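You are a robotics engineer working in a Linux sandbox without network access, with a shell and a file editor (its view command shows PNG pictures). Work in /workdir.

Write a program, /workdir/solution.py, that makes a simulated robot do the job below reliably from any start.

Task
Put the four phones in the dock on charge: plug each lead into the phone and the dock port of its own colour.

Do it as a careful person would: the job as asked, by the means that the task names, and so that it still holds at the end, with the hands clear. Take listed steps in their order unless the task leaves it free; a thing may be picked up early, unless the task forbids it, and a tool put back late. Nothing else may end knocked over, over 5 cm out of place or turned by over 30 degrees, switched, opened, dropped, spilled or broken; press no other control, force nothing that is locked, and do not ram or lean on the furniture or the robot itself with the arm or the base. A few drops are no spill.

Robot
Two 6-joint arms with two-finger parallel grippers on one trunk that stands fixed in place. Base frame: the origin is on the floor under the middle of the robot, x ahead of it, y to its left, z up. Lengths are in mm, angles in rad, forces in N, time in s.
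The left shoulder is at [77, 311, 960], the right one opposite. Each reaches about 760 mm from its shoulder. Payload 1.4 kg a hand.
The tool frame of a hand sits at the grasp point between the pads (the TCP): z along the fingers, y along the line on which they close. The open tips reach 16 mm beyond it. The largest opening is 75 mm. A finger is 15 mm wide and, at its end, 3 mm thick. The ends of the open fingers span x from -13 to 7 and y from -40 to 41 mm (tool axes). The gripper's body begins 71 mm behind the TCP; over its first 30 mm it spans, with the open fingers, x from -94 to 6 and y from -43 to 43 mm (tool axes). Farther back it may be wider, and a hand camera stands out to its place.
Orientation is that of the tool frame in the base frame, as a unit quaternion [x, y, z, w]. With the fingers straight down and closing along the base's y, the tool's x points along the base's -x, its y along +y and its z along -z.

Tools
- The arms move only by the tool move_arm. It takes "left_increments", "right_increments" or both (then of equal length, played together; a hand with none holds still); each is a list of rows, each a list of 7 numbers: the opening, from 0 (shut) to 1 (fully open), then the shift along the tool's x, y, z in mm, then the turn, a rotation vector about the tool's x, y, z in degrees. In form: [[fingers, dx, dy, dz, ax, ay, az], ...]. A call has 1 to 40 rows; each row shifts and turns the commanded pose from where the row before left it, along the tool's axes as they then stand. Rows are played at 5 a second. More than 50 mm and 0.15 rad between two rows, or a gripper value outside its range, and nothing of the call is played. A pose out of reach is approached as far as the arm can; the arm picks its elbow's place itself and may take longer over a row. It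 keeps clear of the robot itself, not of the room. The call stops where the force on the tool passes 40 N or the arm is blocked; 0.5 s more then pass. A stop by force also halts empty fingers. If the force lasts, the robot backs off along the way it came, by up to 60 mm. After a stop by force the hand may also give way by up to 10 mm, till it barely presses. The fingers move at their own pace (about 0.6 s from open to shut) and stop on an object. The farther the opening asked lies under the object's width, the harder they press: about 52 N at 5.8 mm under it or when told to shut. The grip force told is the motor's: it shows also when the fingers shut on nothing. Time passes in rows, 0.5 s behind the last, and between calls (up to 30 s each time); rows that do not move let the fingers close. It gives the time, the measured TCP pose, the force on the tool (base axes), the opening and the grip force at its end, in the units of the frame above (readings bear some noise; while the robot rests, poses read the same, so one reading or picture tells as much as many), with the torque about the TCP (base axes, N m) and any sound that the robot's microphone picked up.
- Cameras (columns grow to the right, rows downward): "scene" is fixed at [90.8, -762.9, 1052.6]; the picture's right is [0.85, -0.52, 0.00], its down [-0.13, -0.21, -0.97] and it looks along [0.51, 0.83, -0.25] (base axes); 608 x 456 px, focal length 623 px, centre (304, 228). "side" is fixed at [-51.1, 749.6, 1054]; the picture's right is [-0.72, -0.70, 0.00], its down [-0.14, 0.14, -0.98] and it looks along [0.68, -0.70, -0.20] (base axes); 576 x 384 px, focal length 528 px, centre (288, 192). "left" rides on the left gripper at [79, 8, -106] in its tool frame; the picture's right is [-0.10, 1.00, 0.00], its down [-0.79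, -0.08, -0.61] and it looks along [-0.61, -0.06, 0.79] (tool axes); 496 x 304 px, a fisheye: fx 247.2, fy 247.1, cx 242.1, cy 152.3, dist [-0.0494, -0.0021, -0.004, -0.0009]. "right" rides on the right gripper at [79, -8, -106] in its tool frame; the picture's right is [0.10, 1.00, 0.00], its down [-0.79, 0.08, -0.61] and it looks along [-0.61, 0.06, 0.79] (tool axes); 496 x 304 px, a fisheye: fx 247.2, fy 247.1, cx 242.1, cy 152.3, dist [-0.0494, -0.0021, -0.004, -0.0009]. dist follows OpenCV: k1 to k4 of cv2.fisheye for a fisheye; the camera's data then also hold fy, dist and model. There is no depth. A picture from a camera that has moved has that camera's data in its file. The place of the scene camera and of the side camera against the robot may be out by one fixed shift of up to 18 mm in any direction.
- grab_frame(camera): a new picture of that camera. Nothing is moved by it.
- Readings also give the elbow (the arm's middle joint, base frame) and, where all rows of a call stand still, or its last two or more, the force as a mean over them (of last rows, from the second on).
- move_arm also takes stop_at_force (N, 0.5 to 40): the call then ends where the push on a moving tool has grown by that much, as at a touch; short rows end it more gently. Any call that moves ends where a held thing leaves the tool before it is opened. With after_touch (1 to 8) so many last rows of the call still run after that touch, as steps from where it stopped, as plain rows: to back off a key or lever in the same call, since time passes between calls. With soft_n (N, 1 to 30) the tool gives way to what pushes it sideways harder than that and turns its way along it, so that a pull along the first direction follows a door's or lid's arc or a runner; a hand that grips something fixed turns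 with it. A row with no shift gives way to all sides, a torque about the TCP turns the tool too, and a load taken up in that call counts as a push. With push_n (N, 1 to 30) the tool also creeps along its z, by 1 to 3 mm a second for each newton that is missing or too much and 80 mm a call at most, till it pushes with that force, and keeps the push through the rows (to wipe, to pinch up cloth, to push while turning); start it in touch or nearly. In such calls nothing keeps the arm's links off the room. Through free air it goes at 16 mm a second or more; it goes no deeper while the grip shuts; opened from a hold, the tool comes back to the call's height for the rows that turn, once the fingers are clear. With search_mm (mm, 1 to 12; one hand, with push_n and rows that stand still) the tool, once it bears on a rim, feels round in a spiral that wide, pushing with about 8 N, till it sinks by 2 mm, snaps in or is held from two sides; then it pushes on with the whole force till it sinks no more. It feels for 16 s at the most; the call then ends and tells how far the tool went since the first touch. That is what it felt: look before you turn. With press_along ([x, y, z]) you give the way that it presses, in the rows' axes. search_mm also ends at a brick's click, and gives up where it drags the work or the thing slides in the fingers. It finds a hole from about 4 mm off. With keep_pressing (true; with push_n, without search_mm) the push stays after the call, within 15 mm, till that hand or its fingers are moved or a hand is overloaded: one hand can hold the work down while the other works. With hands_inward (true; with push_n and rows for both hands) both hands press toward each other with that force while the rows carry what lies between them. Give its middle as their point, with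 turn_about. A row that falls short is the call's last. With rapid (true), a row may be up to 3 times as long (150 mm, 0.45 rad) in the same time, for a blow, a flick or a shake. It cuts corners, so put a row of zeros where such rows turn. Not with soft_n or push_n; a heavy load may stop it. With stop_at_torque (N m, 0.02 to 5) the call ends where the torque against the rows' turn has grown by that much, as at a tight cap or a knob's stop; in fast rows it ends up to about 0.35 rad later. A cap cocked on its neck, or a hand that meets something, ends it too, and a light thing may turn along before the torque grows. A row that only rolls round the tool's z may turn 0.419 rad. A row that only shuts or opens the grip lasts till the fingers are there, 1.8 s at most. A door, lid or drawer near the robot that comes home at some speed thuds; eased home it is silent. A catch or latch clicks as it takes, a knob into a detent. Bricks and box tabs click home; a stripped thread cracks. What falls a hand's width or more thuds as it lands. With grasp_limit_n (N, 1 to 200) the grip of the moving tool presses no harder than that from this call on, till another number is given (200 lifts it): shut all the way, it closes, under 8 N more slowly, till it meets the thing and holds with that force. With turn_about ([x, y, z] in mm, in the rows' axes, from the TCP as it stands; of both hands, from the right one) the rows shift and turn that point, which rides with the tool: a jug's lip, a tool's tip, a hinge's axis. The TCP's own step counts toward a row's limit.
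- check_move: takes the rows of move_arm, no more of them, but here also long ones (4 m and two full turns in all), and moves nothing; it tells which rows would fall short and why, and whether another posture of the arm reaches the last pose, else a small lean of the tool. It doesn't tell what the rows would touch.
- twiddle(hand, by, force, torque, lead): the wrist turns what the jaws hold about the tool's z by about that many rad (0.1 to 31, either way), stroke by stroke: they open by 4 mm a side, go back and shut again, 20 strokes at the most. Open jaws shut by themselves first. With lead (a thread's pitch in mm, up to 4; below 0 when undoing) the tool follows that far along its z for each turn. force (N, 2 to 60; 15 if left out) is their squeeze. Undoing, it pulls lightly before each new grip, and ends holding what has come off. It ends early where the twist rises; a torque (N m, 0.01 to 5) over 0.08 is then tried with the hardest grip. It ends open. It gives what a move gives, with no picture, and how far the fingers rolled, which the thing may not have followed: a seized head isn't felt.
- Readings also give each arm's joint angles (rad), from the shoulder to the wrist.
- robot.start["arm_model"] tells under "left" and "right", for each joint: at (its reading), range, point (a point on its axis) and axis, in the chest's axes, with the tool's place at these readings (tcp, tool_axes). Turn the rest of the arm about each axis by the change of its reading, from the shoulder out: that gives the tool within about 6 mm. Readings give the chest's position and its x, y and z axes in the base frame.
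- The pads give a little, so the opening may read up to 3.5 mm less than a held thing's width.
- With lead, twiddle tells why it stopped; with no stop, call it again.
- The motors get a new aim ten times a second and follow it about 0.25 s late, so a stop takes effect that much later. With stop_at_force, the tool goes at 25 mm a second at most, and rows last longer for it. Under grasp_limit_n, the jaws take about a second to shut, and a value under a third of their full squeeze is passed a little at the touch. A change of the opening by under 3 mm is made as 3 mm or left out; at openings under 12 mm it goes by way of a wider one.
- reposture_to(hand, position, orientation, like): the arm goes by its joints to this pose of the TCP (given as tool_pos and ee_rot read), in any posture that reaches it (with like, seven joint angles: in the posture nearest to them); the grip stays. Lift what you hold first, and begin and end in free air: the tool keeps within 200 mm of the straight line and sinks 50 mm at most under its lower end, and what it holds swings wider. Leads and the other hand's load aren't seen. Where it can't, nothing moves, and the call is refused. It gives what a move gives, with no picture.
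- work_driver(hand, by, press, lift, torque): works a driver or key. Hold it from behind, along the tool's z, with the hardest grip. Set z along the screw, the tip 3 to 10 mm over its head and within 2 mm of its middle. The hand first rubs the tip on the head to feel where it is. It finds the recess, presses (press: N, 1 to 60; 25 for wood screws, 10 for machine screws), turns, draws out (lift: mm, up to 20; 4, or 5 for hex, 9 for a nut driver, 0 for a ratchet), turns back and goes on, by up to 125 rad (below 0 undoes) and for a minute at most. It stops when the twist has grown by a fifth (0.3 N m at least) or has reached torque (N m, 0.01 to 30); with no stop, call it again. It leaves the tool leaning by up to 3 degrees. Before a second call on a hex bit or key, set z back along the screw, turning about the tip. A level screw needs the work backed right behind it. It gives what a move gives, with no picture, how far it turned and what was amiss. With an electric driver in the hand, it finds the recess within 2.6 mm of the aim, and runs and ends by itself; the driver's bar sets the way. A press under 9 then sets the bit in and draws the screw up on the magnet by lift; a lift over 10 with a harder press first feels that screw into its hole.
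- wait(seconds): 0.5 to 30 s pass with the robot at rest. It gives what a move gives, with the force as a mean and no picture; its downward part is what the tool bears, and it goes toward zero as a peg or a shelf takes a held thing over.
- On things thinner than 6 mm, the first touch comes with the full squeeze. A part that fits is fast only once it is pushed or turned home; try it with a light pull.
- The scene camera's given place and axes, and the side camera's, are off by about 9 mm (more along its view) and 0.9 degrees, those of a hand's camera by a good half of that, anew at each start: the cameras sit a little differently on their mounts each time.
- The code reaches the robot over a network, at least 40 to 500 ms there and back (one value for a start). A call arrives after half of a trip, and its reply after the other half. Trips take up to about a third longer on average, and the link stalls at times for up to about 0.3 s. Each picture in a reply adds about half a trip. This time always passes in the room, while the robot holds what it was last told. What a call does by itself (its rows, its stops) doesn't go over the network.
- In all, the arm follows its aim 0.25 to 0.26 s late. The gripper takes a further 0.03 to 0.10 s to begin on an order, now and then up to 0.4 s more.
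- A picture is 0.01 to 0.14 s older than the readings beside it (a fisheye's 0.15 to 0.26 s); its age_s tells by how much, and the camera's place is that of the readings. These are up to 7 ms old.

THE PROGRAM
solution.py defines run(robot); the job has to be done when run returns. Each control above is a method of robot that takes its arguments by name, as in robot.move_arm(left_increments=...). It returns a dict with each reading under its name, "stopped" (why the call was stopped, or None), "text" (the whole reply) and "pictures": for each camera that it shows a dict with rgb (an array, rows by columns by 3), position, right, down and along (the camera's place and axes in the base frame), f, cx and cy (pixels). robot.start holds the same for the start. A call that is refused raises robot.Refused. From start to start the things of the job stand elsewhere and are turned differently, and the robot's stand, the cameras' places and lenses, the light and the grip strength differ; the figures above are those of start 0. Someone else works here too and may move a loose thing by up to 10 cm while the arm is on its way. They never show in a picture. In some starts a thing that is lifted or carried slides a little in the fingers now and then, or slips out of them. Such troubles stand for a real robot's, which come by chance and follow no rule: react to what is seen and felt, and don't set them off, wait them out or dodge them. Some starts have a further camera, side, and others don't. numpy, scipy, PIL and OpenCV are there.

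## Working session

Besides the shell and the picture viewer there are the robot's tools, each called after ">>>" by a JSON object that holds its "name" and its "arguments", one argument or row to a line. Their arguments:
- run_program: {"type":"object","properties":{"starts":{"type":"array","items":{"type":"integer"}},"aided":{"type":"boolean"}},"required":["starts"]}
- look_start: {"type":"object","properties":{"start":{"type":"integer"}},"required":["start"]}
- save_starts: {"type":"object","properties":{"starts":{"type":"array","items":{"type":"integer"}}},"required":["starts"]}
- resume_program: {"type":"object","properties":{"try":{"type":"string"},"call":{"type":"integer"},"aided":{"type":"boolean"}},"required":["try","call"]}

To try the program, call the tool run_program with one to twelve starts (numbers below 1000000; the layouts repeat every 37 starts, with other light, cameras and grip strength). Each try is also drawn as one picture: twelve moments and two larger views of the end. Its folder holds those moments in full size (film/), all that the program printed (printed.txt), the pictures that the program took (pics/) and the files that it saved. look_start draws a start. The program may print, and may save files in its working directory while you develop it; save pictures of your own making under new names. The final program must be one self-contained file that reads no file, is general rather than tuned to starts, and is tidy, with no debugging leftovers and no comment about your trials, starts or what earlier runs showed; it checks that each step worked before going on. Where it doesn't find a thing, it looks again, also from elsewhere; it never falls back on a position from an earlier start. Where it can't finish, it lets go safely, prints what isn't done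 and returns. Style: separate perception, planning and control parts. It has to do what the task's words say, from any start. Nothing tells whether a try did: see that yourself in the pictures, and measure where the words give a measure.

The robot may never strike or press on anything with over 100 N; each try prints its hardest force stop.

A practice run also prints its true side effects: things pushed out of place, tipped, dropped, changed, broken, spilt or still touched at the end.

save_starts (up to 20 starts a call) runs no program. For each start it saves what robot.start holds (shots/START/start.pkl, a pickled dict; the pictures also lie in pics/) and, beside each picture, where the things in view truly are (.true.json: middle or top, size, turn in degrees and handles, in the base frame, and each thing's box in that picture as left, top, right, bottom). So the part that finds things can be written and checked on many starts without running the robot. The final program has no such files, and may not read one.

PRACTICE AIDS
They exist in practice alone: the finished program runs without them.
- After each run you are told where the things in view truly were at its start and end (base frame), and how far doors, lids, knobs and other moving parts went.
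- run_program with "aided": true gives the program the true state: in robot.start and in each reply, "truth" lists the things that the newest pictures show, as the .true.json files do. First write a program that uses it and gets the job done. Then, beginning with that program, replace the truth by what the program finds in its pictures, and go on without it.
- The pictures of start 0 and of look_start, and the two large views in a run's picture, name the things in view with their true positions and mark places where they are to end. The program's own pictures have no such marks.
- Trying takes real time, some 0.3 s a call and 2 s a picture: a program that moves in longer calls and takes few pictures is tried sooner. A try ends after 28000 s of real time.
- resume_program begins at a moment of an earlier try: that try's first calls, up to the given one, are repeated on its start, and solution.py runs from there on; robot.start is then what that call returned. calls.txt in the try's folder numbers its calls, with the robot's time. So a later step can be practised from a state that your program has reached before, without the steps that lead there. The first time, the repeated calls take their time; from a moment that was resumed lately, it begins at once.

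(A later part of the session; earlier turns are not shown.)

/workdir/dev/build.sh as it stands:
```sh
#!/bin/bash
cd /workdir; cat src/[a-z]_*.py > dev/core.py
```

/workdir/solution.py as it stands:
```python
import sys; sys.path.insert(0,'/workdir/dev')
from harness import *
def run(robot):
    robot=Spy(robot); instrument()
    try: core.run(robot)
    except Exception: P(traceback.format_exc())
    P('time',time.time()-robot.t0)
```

```bash
cd /workdir; cat src/e_control.py
```

```text
# ======================================================================================
# Control
# ======================================================================================

HOLD_FORCE = 23.0
# Force and pitch of the pushes on a plug, one after another; the last ones rock a plug that jams.
STRAIGHT_PUSHES = ((6, 0), (10, 0), (13, 0), (15, 0), (17, 0), (19, 0), (21, 0))
ROCKING_PUSHES = ((20, 4), (20, -4), (22, 8), (22, -8), (23, 0))
# A tip that has not gone on into its port at this force stands on the rim.
ENTRY_FORCE = 17
# A hand that is seen this far beyond home has slid along the plug; one that is only felt so far beyond it drives the dock away.
SLIP_LIMIT, GIVE_LIMIT = 4.0, 12.0
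AIM_OFFSETS = ((0, -0.3), (0, -1.5), (0, 1.2), (1.5, -0.3), (-1.5, -0.3))
# The hand makes up for so much pitch of a plug in its fingers.
PITCH_LIMIT = 14.0
# A hand that touches the bench lies about this much higher than the camera makes it.
TOUCH_HEIGHT = 1.0
# How much less than its width the opening reads on a plug.
PAD_GIVE = 1.2
# How far the fingertips give way for each newton across them, unseen by the motors.
HAND_GIVE = 0.3
# How far a hand that carries the dock by its wall goes before the dock follows.
PINCH_GIVE = 10.0
# An arm that falls short of its way by no more than this goes on.
SHORTFALL_LIMIT = 14.0


class Arm:
    """One arm with its gripper and camera, moved by true hand poses in the dock frame."""

    def __init__(self, robot, side, dock):
        self.robot, self.side, self.dock = robot, side, dock
        self.sign = 1 if side == "left" else -1
        self.chain = Chain(robot.start, side)
        self.calibration = Calibration(self.chain, level(0, 0, BENCH_HEIGHT))
        self.partner = self.sighting = self.load = self.braced = None
        self.opening, self.adrift = FULL_OPENING, False
        self.note(robot.start)
        self.command = self.read
        self.mount = self.given_mount = invert(self.read) @ Picture(robot.start["pictures"][side]).read_pose

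    def note(self, reply):
        tool = frame(Rotation.from_quat(reply[self.side + "_ee_rot"]).as_matrix(), reply[self.side + "_tool_pos"])
        self.read = tool @ frame(origin=TIP_CORNER)
        self.posture = list(reply[self.side + "_joint angles"])
        self.angles = self.chain.inverse(self.read, np.array(self.posture)[Chain.JOINTS])[0]
        self.width = reply[self.side + "_gripper_width"]
        self.force = np.array(reply[self.side + "_force"])

    @property
    def hand(self):
        return self.calibration.hand(self.angles)

    @property
    def shoulder(self):
        return carry(invert(self.calibration.dock), self.chain.points[0])

    @property
    def camera(self):
        return self.hand @ self.mount

    def reading_for(self, hand):
        return self.chain.forward(self.calibration.angles(hand, self.angles)[0])[0]

    def rows_through(self, readings, speed=None):
        """Rows that ease from pose to pose; without a speed, one long row for each."""
        rows, to_tool, angles = [], frame(origin=-TIP_CORNER), self.chain.inverse(self.command, self.angles)[0]
        for start, end in zip([self.command] + readings, readings):
            move = untwist(invert(start @ to_tool) @ end @ to_tool)
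            before, angles = angles, self.chain.inverse(end, angles)[0]
            length = max(np.linalg.norm(move[:3]), 6 * np.linalg.norm(move[3:]), 300 * np.abs(angles - before).max())
            count = 1 + int(8 * length / speed) if speed else 1
            shift = move[:3]
            for share in np.diff(-np.cos(np.linspace(0, np.pi, count + 1)) / 2):
                rows.append([self.opening / FULL_OPENING, *(share * shift).tolist(), *(share * move[3:]).tolist()])
                shift = shift @ twist([0, 0, 0, *share * move[3:]])[:3, :3]
        return rows

    def play(self, readings, speed=60, rest=2):
        """Send the arm through poses as its motors read them, then let it come to rest."""
        rows = self.rows_through(readings, speed) + [[self.opening / FULL_OPENING] + [0.0] * 6] * rest
        for first in range(0, len(rows), 40):
            before, call = self.read, rows[first:first + 40]
            reply = self.robot.move_arm(**{self.side + "_increments": call})
            self.note(reply)
            self.dock.hear(reply)
            for row in call:
                self.command = self.command @ frame(origin=-TIP_CORNER) @ twist(row[1:]) @ frame(origin=TIP_CORNER)
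            went = untwist(invert(before) @ self.read)
            self.calibration.travel(np.linalg.norm(went[:3]) + 3 * np.linalg.norm(went[3:]))
            fell_short = "out of reach" in reply["text"]
            self.adrift |= fell_short
            if reply["stopped"] or (fell_short and apart(self.read, self.command) > SHORTFALL_LIMIT):
                for arm in (self, self.partner) if reply["stopped"] else (self,):
                    arm.note(reply)
                    arm.command, arm.adrift = arm.read, True
                raise Trouble(f"the {self.side} arm was held up")
        if readings:
            self.command = readings[-1]

    def anchor(self):
        """After a stop the commanded pose is only roughly known: set it anew, in free air."""
        if self.adrift:
            self.command, self.adrift = self.read, False
            tool = self.command @ frame(origin=-TIP_CORNER)
            self.note(self.robot.reposture_to(hand=self.side, position=tool[:3, 3].tolist(), like=self.posture,
                                              orientation=Rotation.from_matrix(tool[:3, :3]).as_quat().tolist()))

    def move(self, *hands, speed=100):
        """Go through poses in free air; part of the lag that is left is allowed for from then on."""
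        self.play([self.reading_for(hand) for hand in hands], speed, rest=4)
        self.command = shifted(self.command, (self.read[:3, 3] - self.command[:3, 3]) / 2)

    def rise(self):
        """Lift a low hand straight up, leaning it otherwise on the way if the arm needs that."""
        if self.hand[2, 3] < TRAVEL_HEIGHT - 10:
            tops = [at_height(self.hand, TRAVEL_HEIGHT) @ twist([0, 0, 0, 0, turn, 0]) for turn in (0, 10, -10, 20, -20)]
            self.move(next(self.within_reach(tops), tops[0]), speed=230)

    def fly(self, hand, opening):
        """Go up, across and down to a pose; the fingers open wide only well above the things."""
        if opening > self.opening + 10:
            self.rise()
        self.opening = opening
        self.move(*route(self.hand, hand), speed=230)

    def spans(self, hand, bend=LEAST_ELBOW_BEND):
        """Whether the joints get to a pose with the elbow still bent and none at its end."""
        angles, miss = self.calibration.angles(hand, self.angles)
        return miss < 0.5 and angles[2] > bend and np.abs(angles[:, None] - self.chain.limits).min() > 0.06

    def can_reach(self, *hands, bend=LEAST_ELBOW_BEND):
        """Whether the arm gets through these poses without meeting the robot itself."""
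        if not all(self.spans(hand, bend) for hand in hands):
            return False
        rows = self.rows_through([self.reading_for(hand) for hand in hands])
        return "fall short" not in self.robot.check_move(**{self.side + "_increments": rows})["text"]

    def within_reach(self, hands):
        """Those of these poses that the arm can fly to, first the ones that it gets to with ease."""
        return (hand for bend in (EASY_ELBOW_BEND, LEAST_ELBOW_BEND) for hand in hands
                if self.can_reach(*route(self.hand, hand), bend=bend))

    def fly_near(self, hand):
        """Go with open fingers to a high pose, or as near to it as the arm gets with ease."""
        self.rise()
        easy = (self.shoulder + (330, -self.sign * 40, 0) - hand[:3, 3]) * (1, 1, 0)
        for share, lean in sorted(itertools.product(np.arange(0, 1, 0.08), range(0, 31, 3)), key=lambda way: way[0] + way[1] / 40):
            nearer = shifted(hand, share * easy) @ twist([0, 0, 0, 0, -lean, 0])
            if self.spans(shifted(nearer, 20 * X_AXIS), EASY_ELBOW_BEND) and self.can_reach(*route(self.hand, nearer)):
                return self.fly(nearer, FULL_OPENING)
        raise Trouble(f"the {self.side} arm has no way to go")

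    def brace(self):
        """Before bearing on something, note the command and by how much the joints trail it."""
        self.braced = self.command, self.chain.inverse(self.command, self.angles)[0] - self.angles

    def press(self, hand, force, point=(0, 0, 0)):
        """Bear with a force at a point of the hand, which is to have this pose under it.

        The joints are springs: each is aimed on by its unloaded lag and by its share of the load.
        """
        force = self.calibration.dock[:3, :3] @ force
        load = self.chain.forward(self.angles)[1].T @ np.r_[force, np.cross(self.read[:3, :3] @ point, force)]
        aim = self.calibration.angles(hand, self.angles)[0] + self.braced[1] + load / Chain.STIFFNESS
        self.play([self.chain.forward(aim)[0]])

    def ease_off(self, shift):
        """If the arm bears on something, take it back to where it was braced, and on by a shift."""
        if self.braced:
            command, self.braced = self.braced[0], None
            self.calibration.loosen_dock(1.5)
            self.play([shifted(command, self.calibration.dock[:3, :3] @ shift)], speed=50)

    def set_opening(self, opening):
        self.opening, self.load = opening, None
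        self.play([], rest=3)

    def settle(self, hand, point=(0, 0, 0), tolerance=(1.0, 1.0, 1.0), tries=5):
        """Work off the joints' lag until a point of the hand is where this pose puts it, or meets something."""
        free = self.force
        for _ in range(tries):
            miss = carry(hand, point) - carry(self.hand, point)
            there = np.all(np.abs(miss) < tolerance) and np.linalg.norm(untwist(invert(hand) @ self.hand)[3:]) < 1.2
            if there or np.linalg.norm(self.force - free) > 14:
                return
            self.play([self.reading_for(hand) @ invert(self.read) @ self.command], rest=1)

    def photograph(self):
        reply = self.robot.grab_frame(camera=self.side)
        self.dock.hear(reply)
        picture = Picture(reply["pictures"][self.side])
        picture.hide_fingers(invert(self.mount), self.width)
        if self.load:
            picture.hide(carry(invert(self.mount), plug_hull(*self.load)))
        return picture

    def look(self, play=0.5):
        """Take a picture; if it shows the dock, learn from it where the hand is."""
        self.calibration.loosen(play)
        picture, hand = self.photograph(), self.hand
        self.sighting = fit_dock(picture, hand, self.mount, self.calibration.doubt(self.angles),
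                                 self.dock.paints, self.dock.plug_boxes())
        if self.sighting:
            self.calibration.absorb(self.angles, hand @ twist(self.sighting.values), self.sighting.information)
        return picture


def locate_dock(arm):
    """Find the dock and where the camera sits on the hand, and calibrate the arm on both."""
    pictures = []
    for x, y, z, yaw, tilt in ((330, 90, 200, 0, 15), (330, -20, 220, 0, 20), (380, 120, 200, -10, 25), (300, 200, 240, -15, 10)):
        arm.calibration = Calibration(arm.chain, level(0, 0, BENCH_HEIGHT))
        arm.fly_near(hand_pose((x, arm.sign * y, z), arm.sign * yaw, tilt))
        found = search_dock(arm.photograph(), arm.read @ arm.mount)
        if found is None:
            continue
        arm.calibration = Calibration(arm.chain, found[0])
        mount = None
        while mount is None and len(pictures) < 6:
            arm.fly_near(hand_pose((20 - 15 * len(pictures), arm.sign * (300 + 20 * len(pictures)), 130), 0, 0))
            pictures.append(arm.photograph())
            mount = find_camera_mount(pictures, arm.given_mount)
        if mount is None:
            break
        arm.mount, arm.dock.paints = mount, found[1]
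        sightings = 0
        for x, y, z, yaw, tilt in ((-30, 100, 150, 0, 5), (-20, 30, 130, 0, 15), (-10, 60, 105, 20, 25), (-15, 190, 105, -25, 10)):
            arm.fly_near(hand_pose((x, arm.sign * y, z), arm.sign * yaw, tilt))
            arm.look()
            sightings += arm.sighting is not None
        if sightings >= 3 and arm.sighting:
            return
        pictures = pictures[-1:]
    raise Trouble(f"the {arm.side} camera did not find the dock")


def park(arm):
    """Take the load off the hand, lift it straight up and take it aside."""
    arm.ease_off(2 * X_AXIS)
    aside = hand_pose((20, arm.sign * max(300, arm.sign * arm.shoulder[1]), 150), 0, 5)
    if apart(arm.hand, aside) > 20:
        arm.fly_near(aside)
    arm.anchor()


def slide_dock(arm, start, way, distance, weight=0.0):
    """Take the braced hand along a way till the dock, met at start, has slid so far, pushing no harder than it takes.

    A hand that bears some of the dock's weight keeps its height. Another gives way upwards, since
    bearing down would make the dock stick and then lurch. Returns how far the dock seems to have gone.
    """
    force, lift, gone = 2.0, weight, (arm.hand - start)[:3, 3] @ way
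    while gone - HAND_GIVE * force < distance - 2 and force < 30 and (arm.width > 1 or not weight):
        rise = 0 if weight else np.clip(arm.hand[2, 3] - start[2, 3], -4, 10)
        arm.press(shifted(start, (gone + 2) * way + rise * Z_AXIS), force * way + lift * Z_AXIS)
        step = (arm.hand - start)[:3, 3] @ way - gone
        gone += step
        force += 2.0 * (step < 1.5) - 1.0 * (step > 3.5)
        lift = weight or np.clip(lift + 0.5 * (arm.force[2] + 2), -5, 16)
    arm.ease_off((gone - HAND_GIVE * force) * way)
    return gone - HAND_GIVE * force


def push_dock(arm, touching, way, distance):
    """Slide the dock with shut fingers that meet it at this pose."""
    before = shifted(touching, -7 * way)
    if not arm.can_reach(*route(arm.hand, before)):
        raise Trouble("there is no room to push the dock")
    arm.fly(at_height(before, 75), 0)
    sight_dock(arm)
    arm.move(before, speed=60)
    arm.brace()
    gone = slide_dock(arm, touching, way, distance)
    park(arm)
    for each in (arm, arm.partner):
        each.calibration.shift_dock(max(0, gone) * way)


def lift_dock(arm, distance):
    """Take the dock's rear wall by the corner, raise that a little and carry it away from the arm's side."""
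    corner, way = np.array([DOCK_DEPTH - 2.5, arm.sign * (DOCK_HALF_WIDTH - 8.5), RAIL_TOP - 3]), -arm.sign * Y_AXIS
    view = next(arm.within_reach([hand_pose(corner + 25 * way + 30 * Z_AXIS, -arm.sign * 90, tilt) for tilt in (10, 17, 24)]), None)
    if view is None:
        raise Trouble("the dock's corner is out of reach")
    hand = frame(view[:3, :3], corner)
    above = shifted(hand, 10 * Z_AXIS)
    arm.fly(view, FULL_OPENING)
    arm.opening = 18
    for _ in range(2):
        arm.look()
        arm.move(above)
        arm.settle(above, tolerance=(0.6, 0.6, 1))
    arm.brace()
    for height, force in ((5, 0), (1, 0), (0, 3), (0, 6)):
        arm.press(shifted(hand, height * Z_AXIS), -force * Z_AXIS)
    try:
        arm.set_opening(0)
        if not 3 < arm.width < 9:
            raise Trouble("the fingers missed the dock's wall")
        hand = arm.hand
        for force in (0, 6, 10, 13, 16, 19, 22):
            arm.press(at_height(hand, arm.hand[2, 3] + 1), force * Z_AXIS)
            if arm.hand[2, 3] - hand[2, 3] > 5 + HAND_GIVE * force:
                break
        slide_dock(arm, at_height(hand, arm.hand[2, 3]), way, distance + PINCH_GIVE, force)
    finally:
        arm.set_opening(18)
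    park(arm)


def seat_phones(arm):
    """With open fingers, push the two phones on the arm's side back against the dock's rear wall."""
    touching = hand_pose((-10, arm.sign * RAILS_Y[1], PHONE_PORT_Z - 5), 0, 30)
    before = next(arm.within_reach([shifted(touching, -gap * X_AXIS) for gap in (26, 20, 14)]), None)
    if before is not None:
        arm.fly(at_height(before, 75), FULL_OPENING)
        arm.look()
        arm.move(before, speed=60)
        arm.brace()
        for short, force in ((7, 0), (0, 2), (0, 5), (0, 8)):
            arm.press(shifted(touching, -short * X_AXIS), force * X_AXIS)
        park(arm)


def touch_bench(arm, hand):
    """Lower the fingertips from a little above this pose till they stand lightly on the bench."""
    above = shifted(hand, 6 * Z_AXIS)
    arm.move(above, speed=60)
    arm.settle(above)
    lag, free = invert(arm.read) @ arm.command, arm.force[2]
    for height in np.arange(2.0, -15, -2.0):
        before = arm.hand[2, 3]
        arm.play([arm.reading_for(shifted(hand, height * Z_AXIS)) @ lag], rest=1)
        behind, sunk, push = arm.hand[2, 3] - height, before - arm.hand[2, 3], arm.force[2] - free
        if (behind > 2.6 and sunk < 1.2) or (behind > 1 and push > 10):
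            for relief in arm.hand[2, 3] + np.array([-1.0, 0.0, 1.0]):
                if arm.force[2] - free > 8 and relief > height:
                    arm.play([arm.reading_for(at_height(hand, relief)) @ lag], rest=1)
            return
    raise Trouble("the fingers did not meet the bench")


def pick_up(arm, grip):
    """Take a lying plug from just above it. Returns its pose in the hand."""
    shape, paint, pose = grip.plug.shape, grip.plug.paint, grip.plug.pose
    stance = invert(flat(pose)) @ grip.hand
    hand = flat(pose) @ level(-2.5, 0, 0) @ stance
    for tries_left in (2, 1, 0):
        touch_bench(arm, hand)
        picture = arm.look()
        pose = at_height(pose, arm.hand[2, 3] - hand[2, 3] - TOUCH_HEIGHT + shape.height / 2)
        refined = refine_plug(picture, arm.camera, shape, paint, pose)
        if refined is not None:
            pose = refined
        elif paint_shown(picture, arm.camera, shape, paint, pose) < 0.5:
            raise Trouble("the plug is not between the fingers")
        hand = flat(pose) @ stance
        miss = (arm.hand[:3, 3] - hand[:3, 3]) @ flat(pose)[:3, :3]
        if (abs(miss[0]) < 2 and abs(miss[1]) < 3) or not tries_left:
            break
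        arm.move(shifted(arm.hand, 6 * Z_AXIS), speed=60)
    # The closing pads turn the plug in line with them and draw it to their middle.
    bench = flat(arm.hand, arm.hand[2, 3] - hand[2, 3] - TOUCH_HEIGHT) @ invert(flat(stance))
    held = invert(arm.hand) @ bench @ level(-miss[0], 0, shape.height / 2)
    close_on(arm, shape, held, play=0.9 if grip.kind == PLUG_IN else 6.0)
    return held


def close_on(arm, shape, held, play=0.9):
    """Shut the fingers on a plug; open them again unless they feel its width or, if it stands on edge, its height."""
    opening = arm.opening
    arm.set_opening(0)
    width = arm.width + PAD_GIVE
    if min(abs(width - shape.width), abs(width - shape.height)) > play:
        arm.set_opening(opening)
        raise Trouble(f"the {shape.name} plug measured {width:.1f} mm between the fingers")
    arm.load = shape, held


def pinch_cord(arm, grip):
    """Take the cord of a lying plug from just above it."""
    site = flat(grip.hand)
    found = BenchMap(arm.look(), arm.camera, arm.dock.boxes(), site[:3, 3], 50).cord_near(grip.plug.paint, site)
    if found is None:
        raise Trouble("the cord is not where it was")
    hand = found @ invert(site) @ grip.hand
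    if clearance(carry(hand, hand_hull(grip.opening)), arm.dock.boxes()) < 1:
        raise Trouble("the cord lies too near the dock")
    touch_bench(arm, hand)
    arm.set_opening(0)


def put_down(arm, way):
    """Set down what the fingers hold at the end of a way, and lift them clear of it."""
    try:
        arm.move(*way[:-1])
        touch_bench(arm, way[-1])
    finally:
        arm.set_opening(arm.width + 10)
        arm.move(shifted(arm.hand, HOVER_HEIGHT * Z_AXIS))


def rake(arm, way):
    """From just above the first pose of a way, draw the shut fingertips lightly over the bench."""
    arm.look()
    touch_bench(arm, way[0])
    lag, rise = invert(arm.read) @ arm.command, (arm.hand[2, 3] - way[0][2, 3]) * Z_AXIS
    arm.play([arm.reading_for(shifted(hand, rise)) @ lag for hand in way[1:]], speed=80)
    arm.move(shifted(arm.hand, HOVER_HEIGHT * Z_AXIS))


def check_hold(arm, shape):
    if arm.width < shape.width - 4:
        raise Trouble("the plug is on edge in the fingers" if arm.width > shape.height - 3 else "the plug slipped out of the fingers")


def sight_dock(arm):
    """A picture that shows the dock where it is expected."""
    for play in (0.5, 2.0):
        picture = arm.look(play)
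        if arm.sighting:
            return picture
    raise Trouble("the dock is not where it was")


def examine_plug(arm, shape, paint, held, port):
    """The pose that a plug has in the hand now, after it was taken as held."""
    check_hold(arm, shape)
    now = find_held_plug(arm.look(), arm.mount, shape, paint, held)
    if now is None:
        raise Trouble("the plug does not show between the fingers")
    change = untwist(invert(held) @ now)
    arm.load = shape, held @ twist(change / max(1, abs(change[4]) / PITCH_LIMIT))
    if abs(change[4]) > PITCH_LIMIT or not can_plug_in(arm, shape, now, port):
        raise Trouble("the plug has tipped in the fingers")
    return now


def hold_dock(arm, port_y):
    """Press the dock down with shut fingers, so that it stays put while a plug is pushed in."""
    hand = next(arm.within_reach(hold_poses(arm, port_y)), None)
    if hand is None:
        raise Trouble("the other hand cannot reach the dock to hold it")
    above = shifted(hand, 16 * Z_AXIS)
    arm.fly(above, 0)
    arm.look()
    arm.settle(above, tolerance=(3, 1, 3))
    arm.brace()
    for share in (0, 0.5, 1):
        arm.press(at_height(hand, min(RAIL_TOP, arm.hand[2, 3])), -share * HOLD_FORCE * Z_AXIS)
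    if arm.force[2] < HOLD_FORCE / 3:
        raise Trouble("the holding hand does not bear on the dock")


def line_up(arm, shape, held, aim):
    """Bring the tip of the held plug onto the axis of a port, then just before it.

    Returns False if it meets the dock too early, as a plug does that has slid forward in the fingers.
    """
    gap = max(5.0, -carry(arm.hand @ held, shape.tip * X_AXIS)[0])
    arm.move(*(before_port(aim, shape, distance) @ invert(held) for distance in (gap, 5.0)), speed=60)
    sight_dock(arm)
    goal = before_port(aim, shape, 2.0) @ invert(held)
    for turn in range(6):
        arm.settle(goal, carry(held, shape.tip * X_AXIS), (1.0, 0.4, 0.4), tries=3)
        check_hold(arm, shape)
        sight_dock(arm)
        miss = untwist(invert(aim) @ arm.hand @ held @ level(shape.tip + 2.0, 0, 0))
        if np.all(np.abs(miss) < (1.5, 0.6, 0.7, 1.5, 1.5, 1.5)) or (turn >= 2 and miss[0] <= -2):
            break
    return miss[0] > -2


def push_in(arm, shape, held, aim, pushes):
    """Creep along a port till the plug's tip meets something, push with growing force till it
    snaps home, then take the force off. Returns whether the tip went into the port."""
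    tip, snaps = carry(held, shape.tip * X_AXIS), arm.dock.snaps

    def place():
        return carry(invert(aim) @ arm.hand, tip)

    def depth():
        return place()[0]

    def hand_for(goal, pitch=0, aside=(0, 0)):
        return aim @ twist([0, *aside, 0, pitch, 0]) @ level(goal - shape.tip, 0, 0) @ invert(held)

    for goal in depth() + np.arange(1.5, 7, 1.5):
        arm.brace()
        depths = [depth()]
        arm.settle(hand_for(goal), tip, (0.6, 0.4, 0.4), tries=2)
        if depth() < goal - 1 or depth() > 3:
            break
    calibration, entered, trim = copy.deepcopy(arm.calibration), depth() > 4, np.zeros(3)
    with contextlib.suppress(Trouble):
        for force, pitch in pushes:
            if pitch and depths[-1] > shape.tip - 0.7:
                break
            # The port guides the plug: the hand follows it rather than bear against its sides.
            aside, push = np.clip(place()[1:], (-1.5, -2.5), (1.5, 0.5)), np.array([force, 0, -2.0 * entered])
            arm.press(hand_for(np.clip(depths[-1], 0, shape.tip) + 1.5, pitch, aside), push + trim, tip)
            if arm.dock.snaps > snaps:
                break
            arm.look(1.5)
            if arm.sighting or depth() > shape.tip + GIVE_LIMIT:
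                depths.append(depth())
                if depths[-1] > shape.tip + SLIP_LIMIT:
                    entered &= not arm.sighting
                    break
                entered |= depths[-1] > min(max(depths[1], 0) + 1.2, 4.5)
                if force >= ENTRY_FORCE and not entered:
                    break
            # Make up for what the felt push lacks; a hand that bears upwards would tip the plug and jam it.
            lacking = push + arm.force @ arm.calibration.dock[:3, :3]
            trim = np.clip(trim + 0.6 * (lacking - np.clip(lacking, -1.5, 1.5)), (0, 0, -18), (9, 0, 0))
    if arm.dock.snaps > snaps:
        entered, depths[1:] = True, [shape.tip]
    arm.calibration = calibration
    # The joints' friction leaves the fingers a little high when the load comes off.
    arm.ease_off((depths[-1] - depths[0] if entered else -2, 0, -1))
    return entered


def insert(arm, shape, paint, held, port):
    """Plug the held plug in, trying again a little aside where it meets the rim."""
    plain_view = arm.hand
    for y, z in AIM_OFFSETS:
        aim = shifted(port, (0, y, z))
        now = examine_plug(arm, shape, paint, held, port)
        if not line_up(arm, shape, now, aim):
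            arm.move(before_port(aim, shape, 10) @ invert(now), plain_view, speed=60)
            break
        if push_in(arm, shape, now, aim, STRAIGHT_PUSHES + ROCKING_PUSHES):
            return
        arm.move(before_port(aim, shape, 5) @ invert(now), plain_view, speed=60)
        arm.settle(plain_view, tolerance=(3, 5, 3), tries=2)
    raise Trouble("the plug would not go in")


def grasp_in_port(arm, shape, pose):
    """Take hold of a plug that stands part way in its port. Returns its pose in the hand."""
    held = holding(shape, GRIP_TILTS[shape][-1])
    hand = pose @ invert(held)
    for height in (60, 14):
        arm.fly(shifted(hand, height * Z_AXIS), shape.width + 8)
        arm.look()
    sight_dock(arm)
    arm.move(hand, speed=60)
    arm.settle(hand)
    close_on(arm, shape, held)
    return held
```

```bash
cd /workdir; bash dev/build.sh; cp dev/core.py solution.py; python3 -m py_compile solution.py && wc -l solution.py; cp dev/core.py bak/core_088.py
```

```text
2116 solution.py
```

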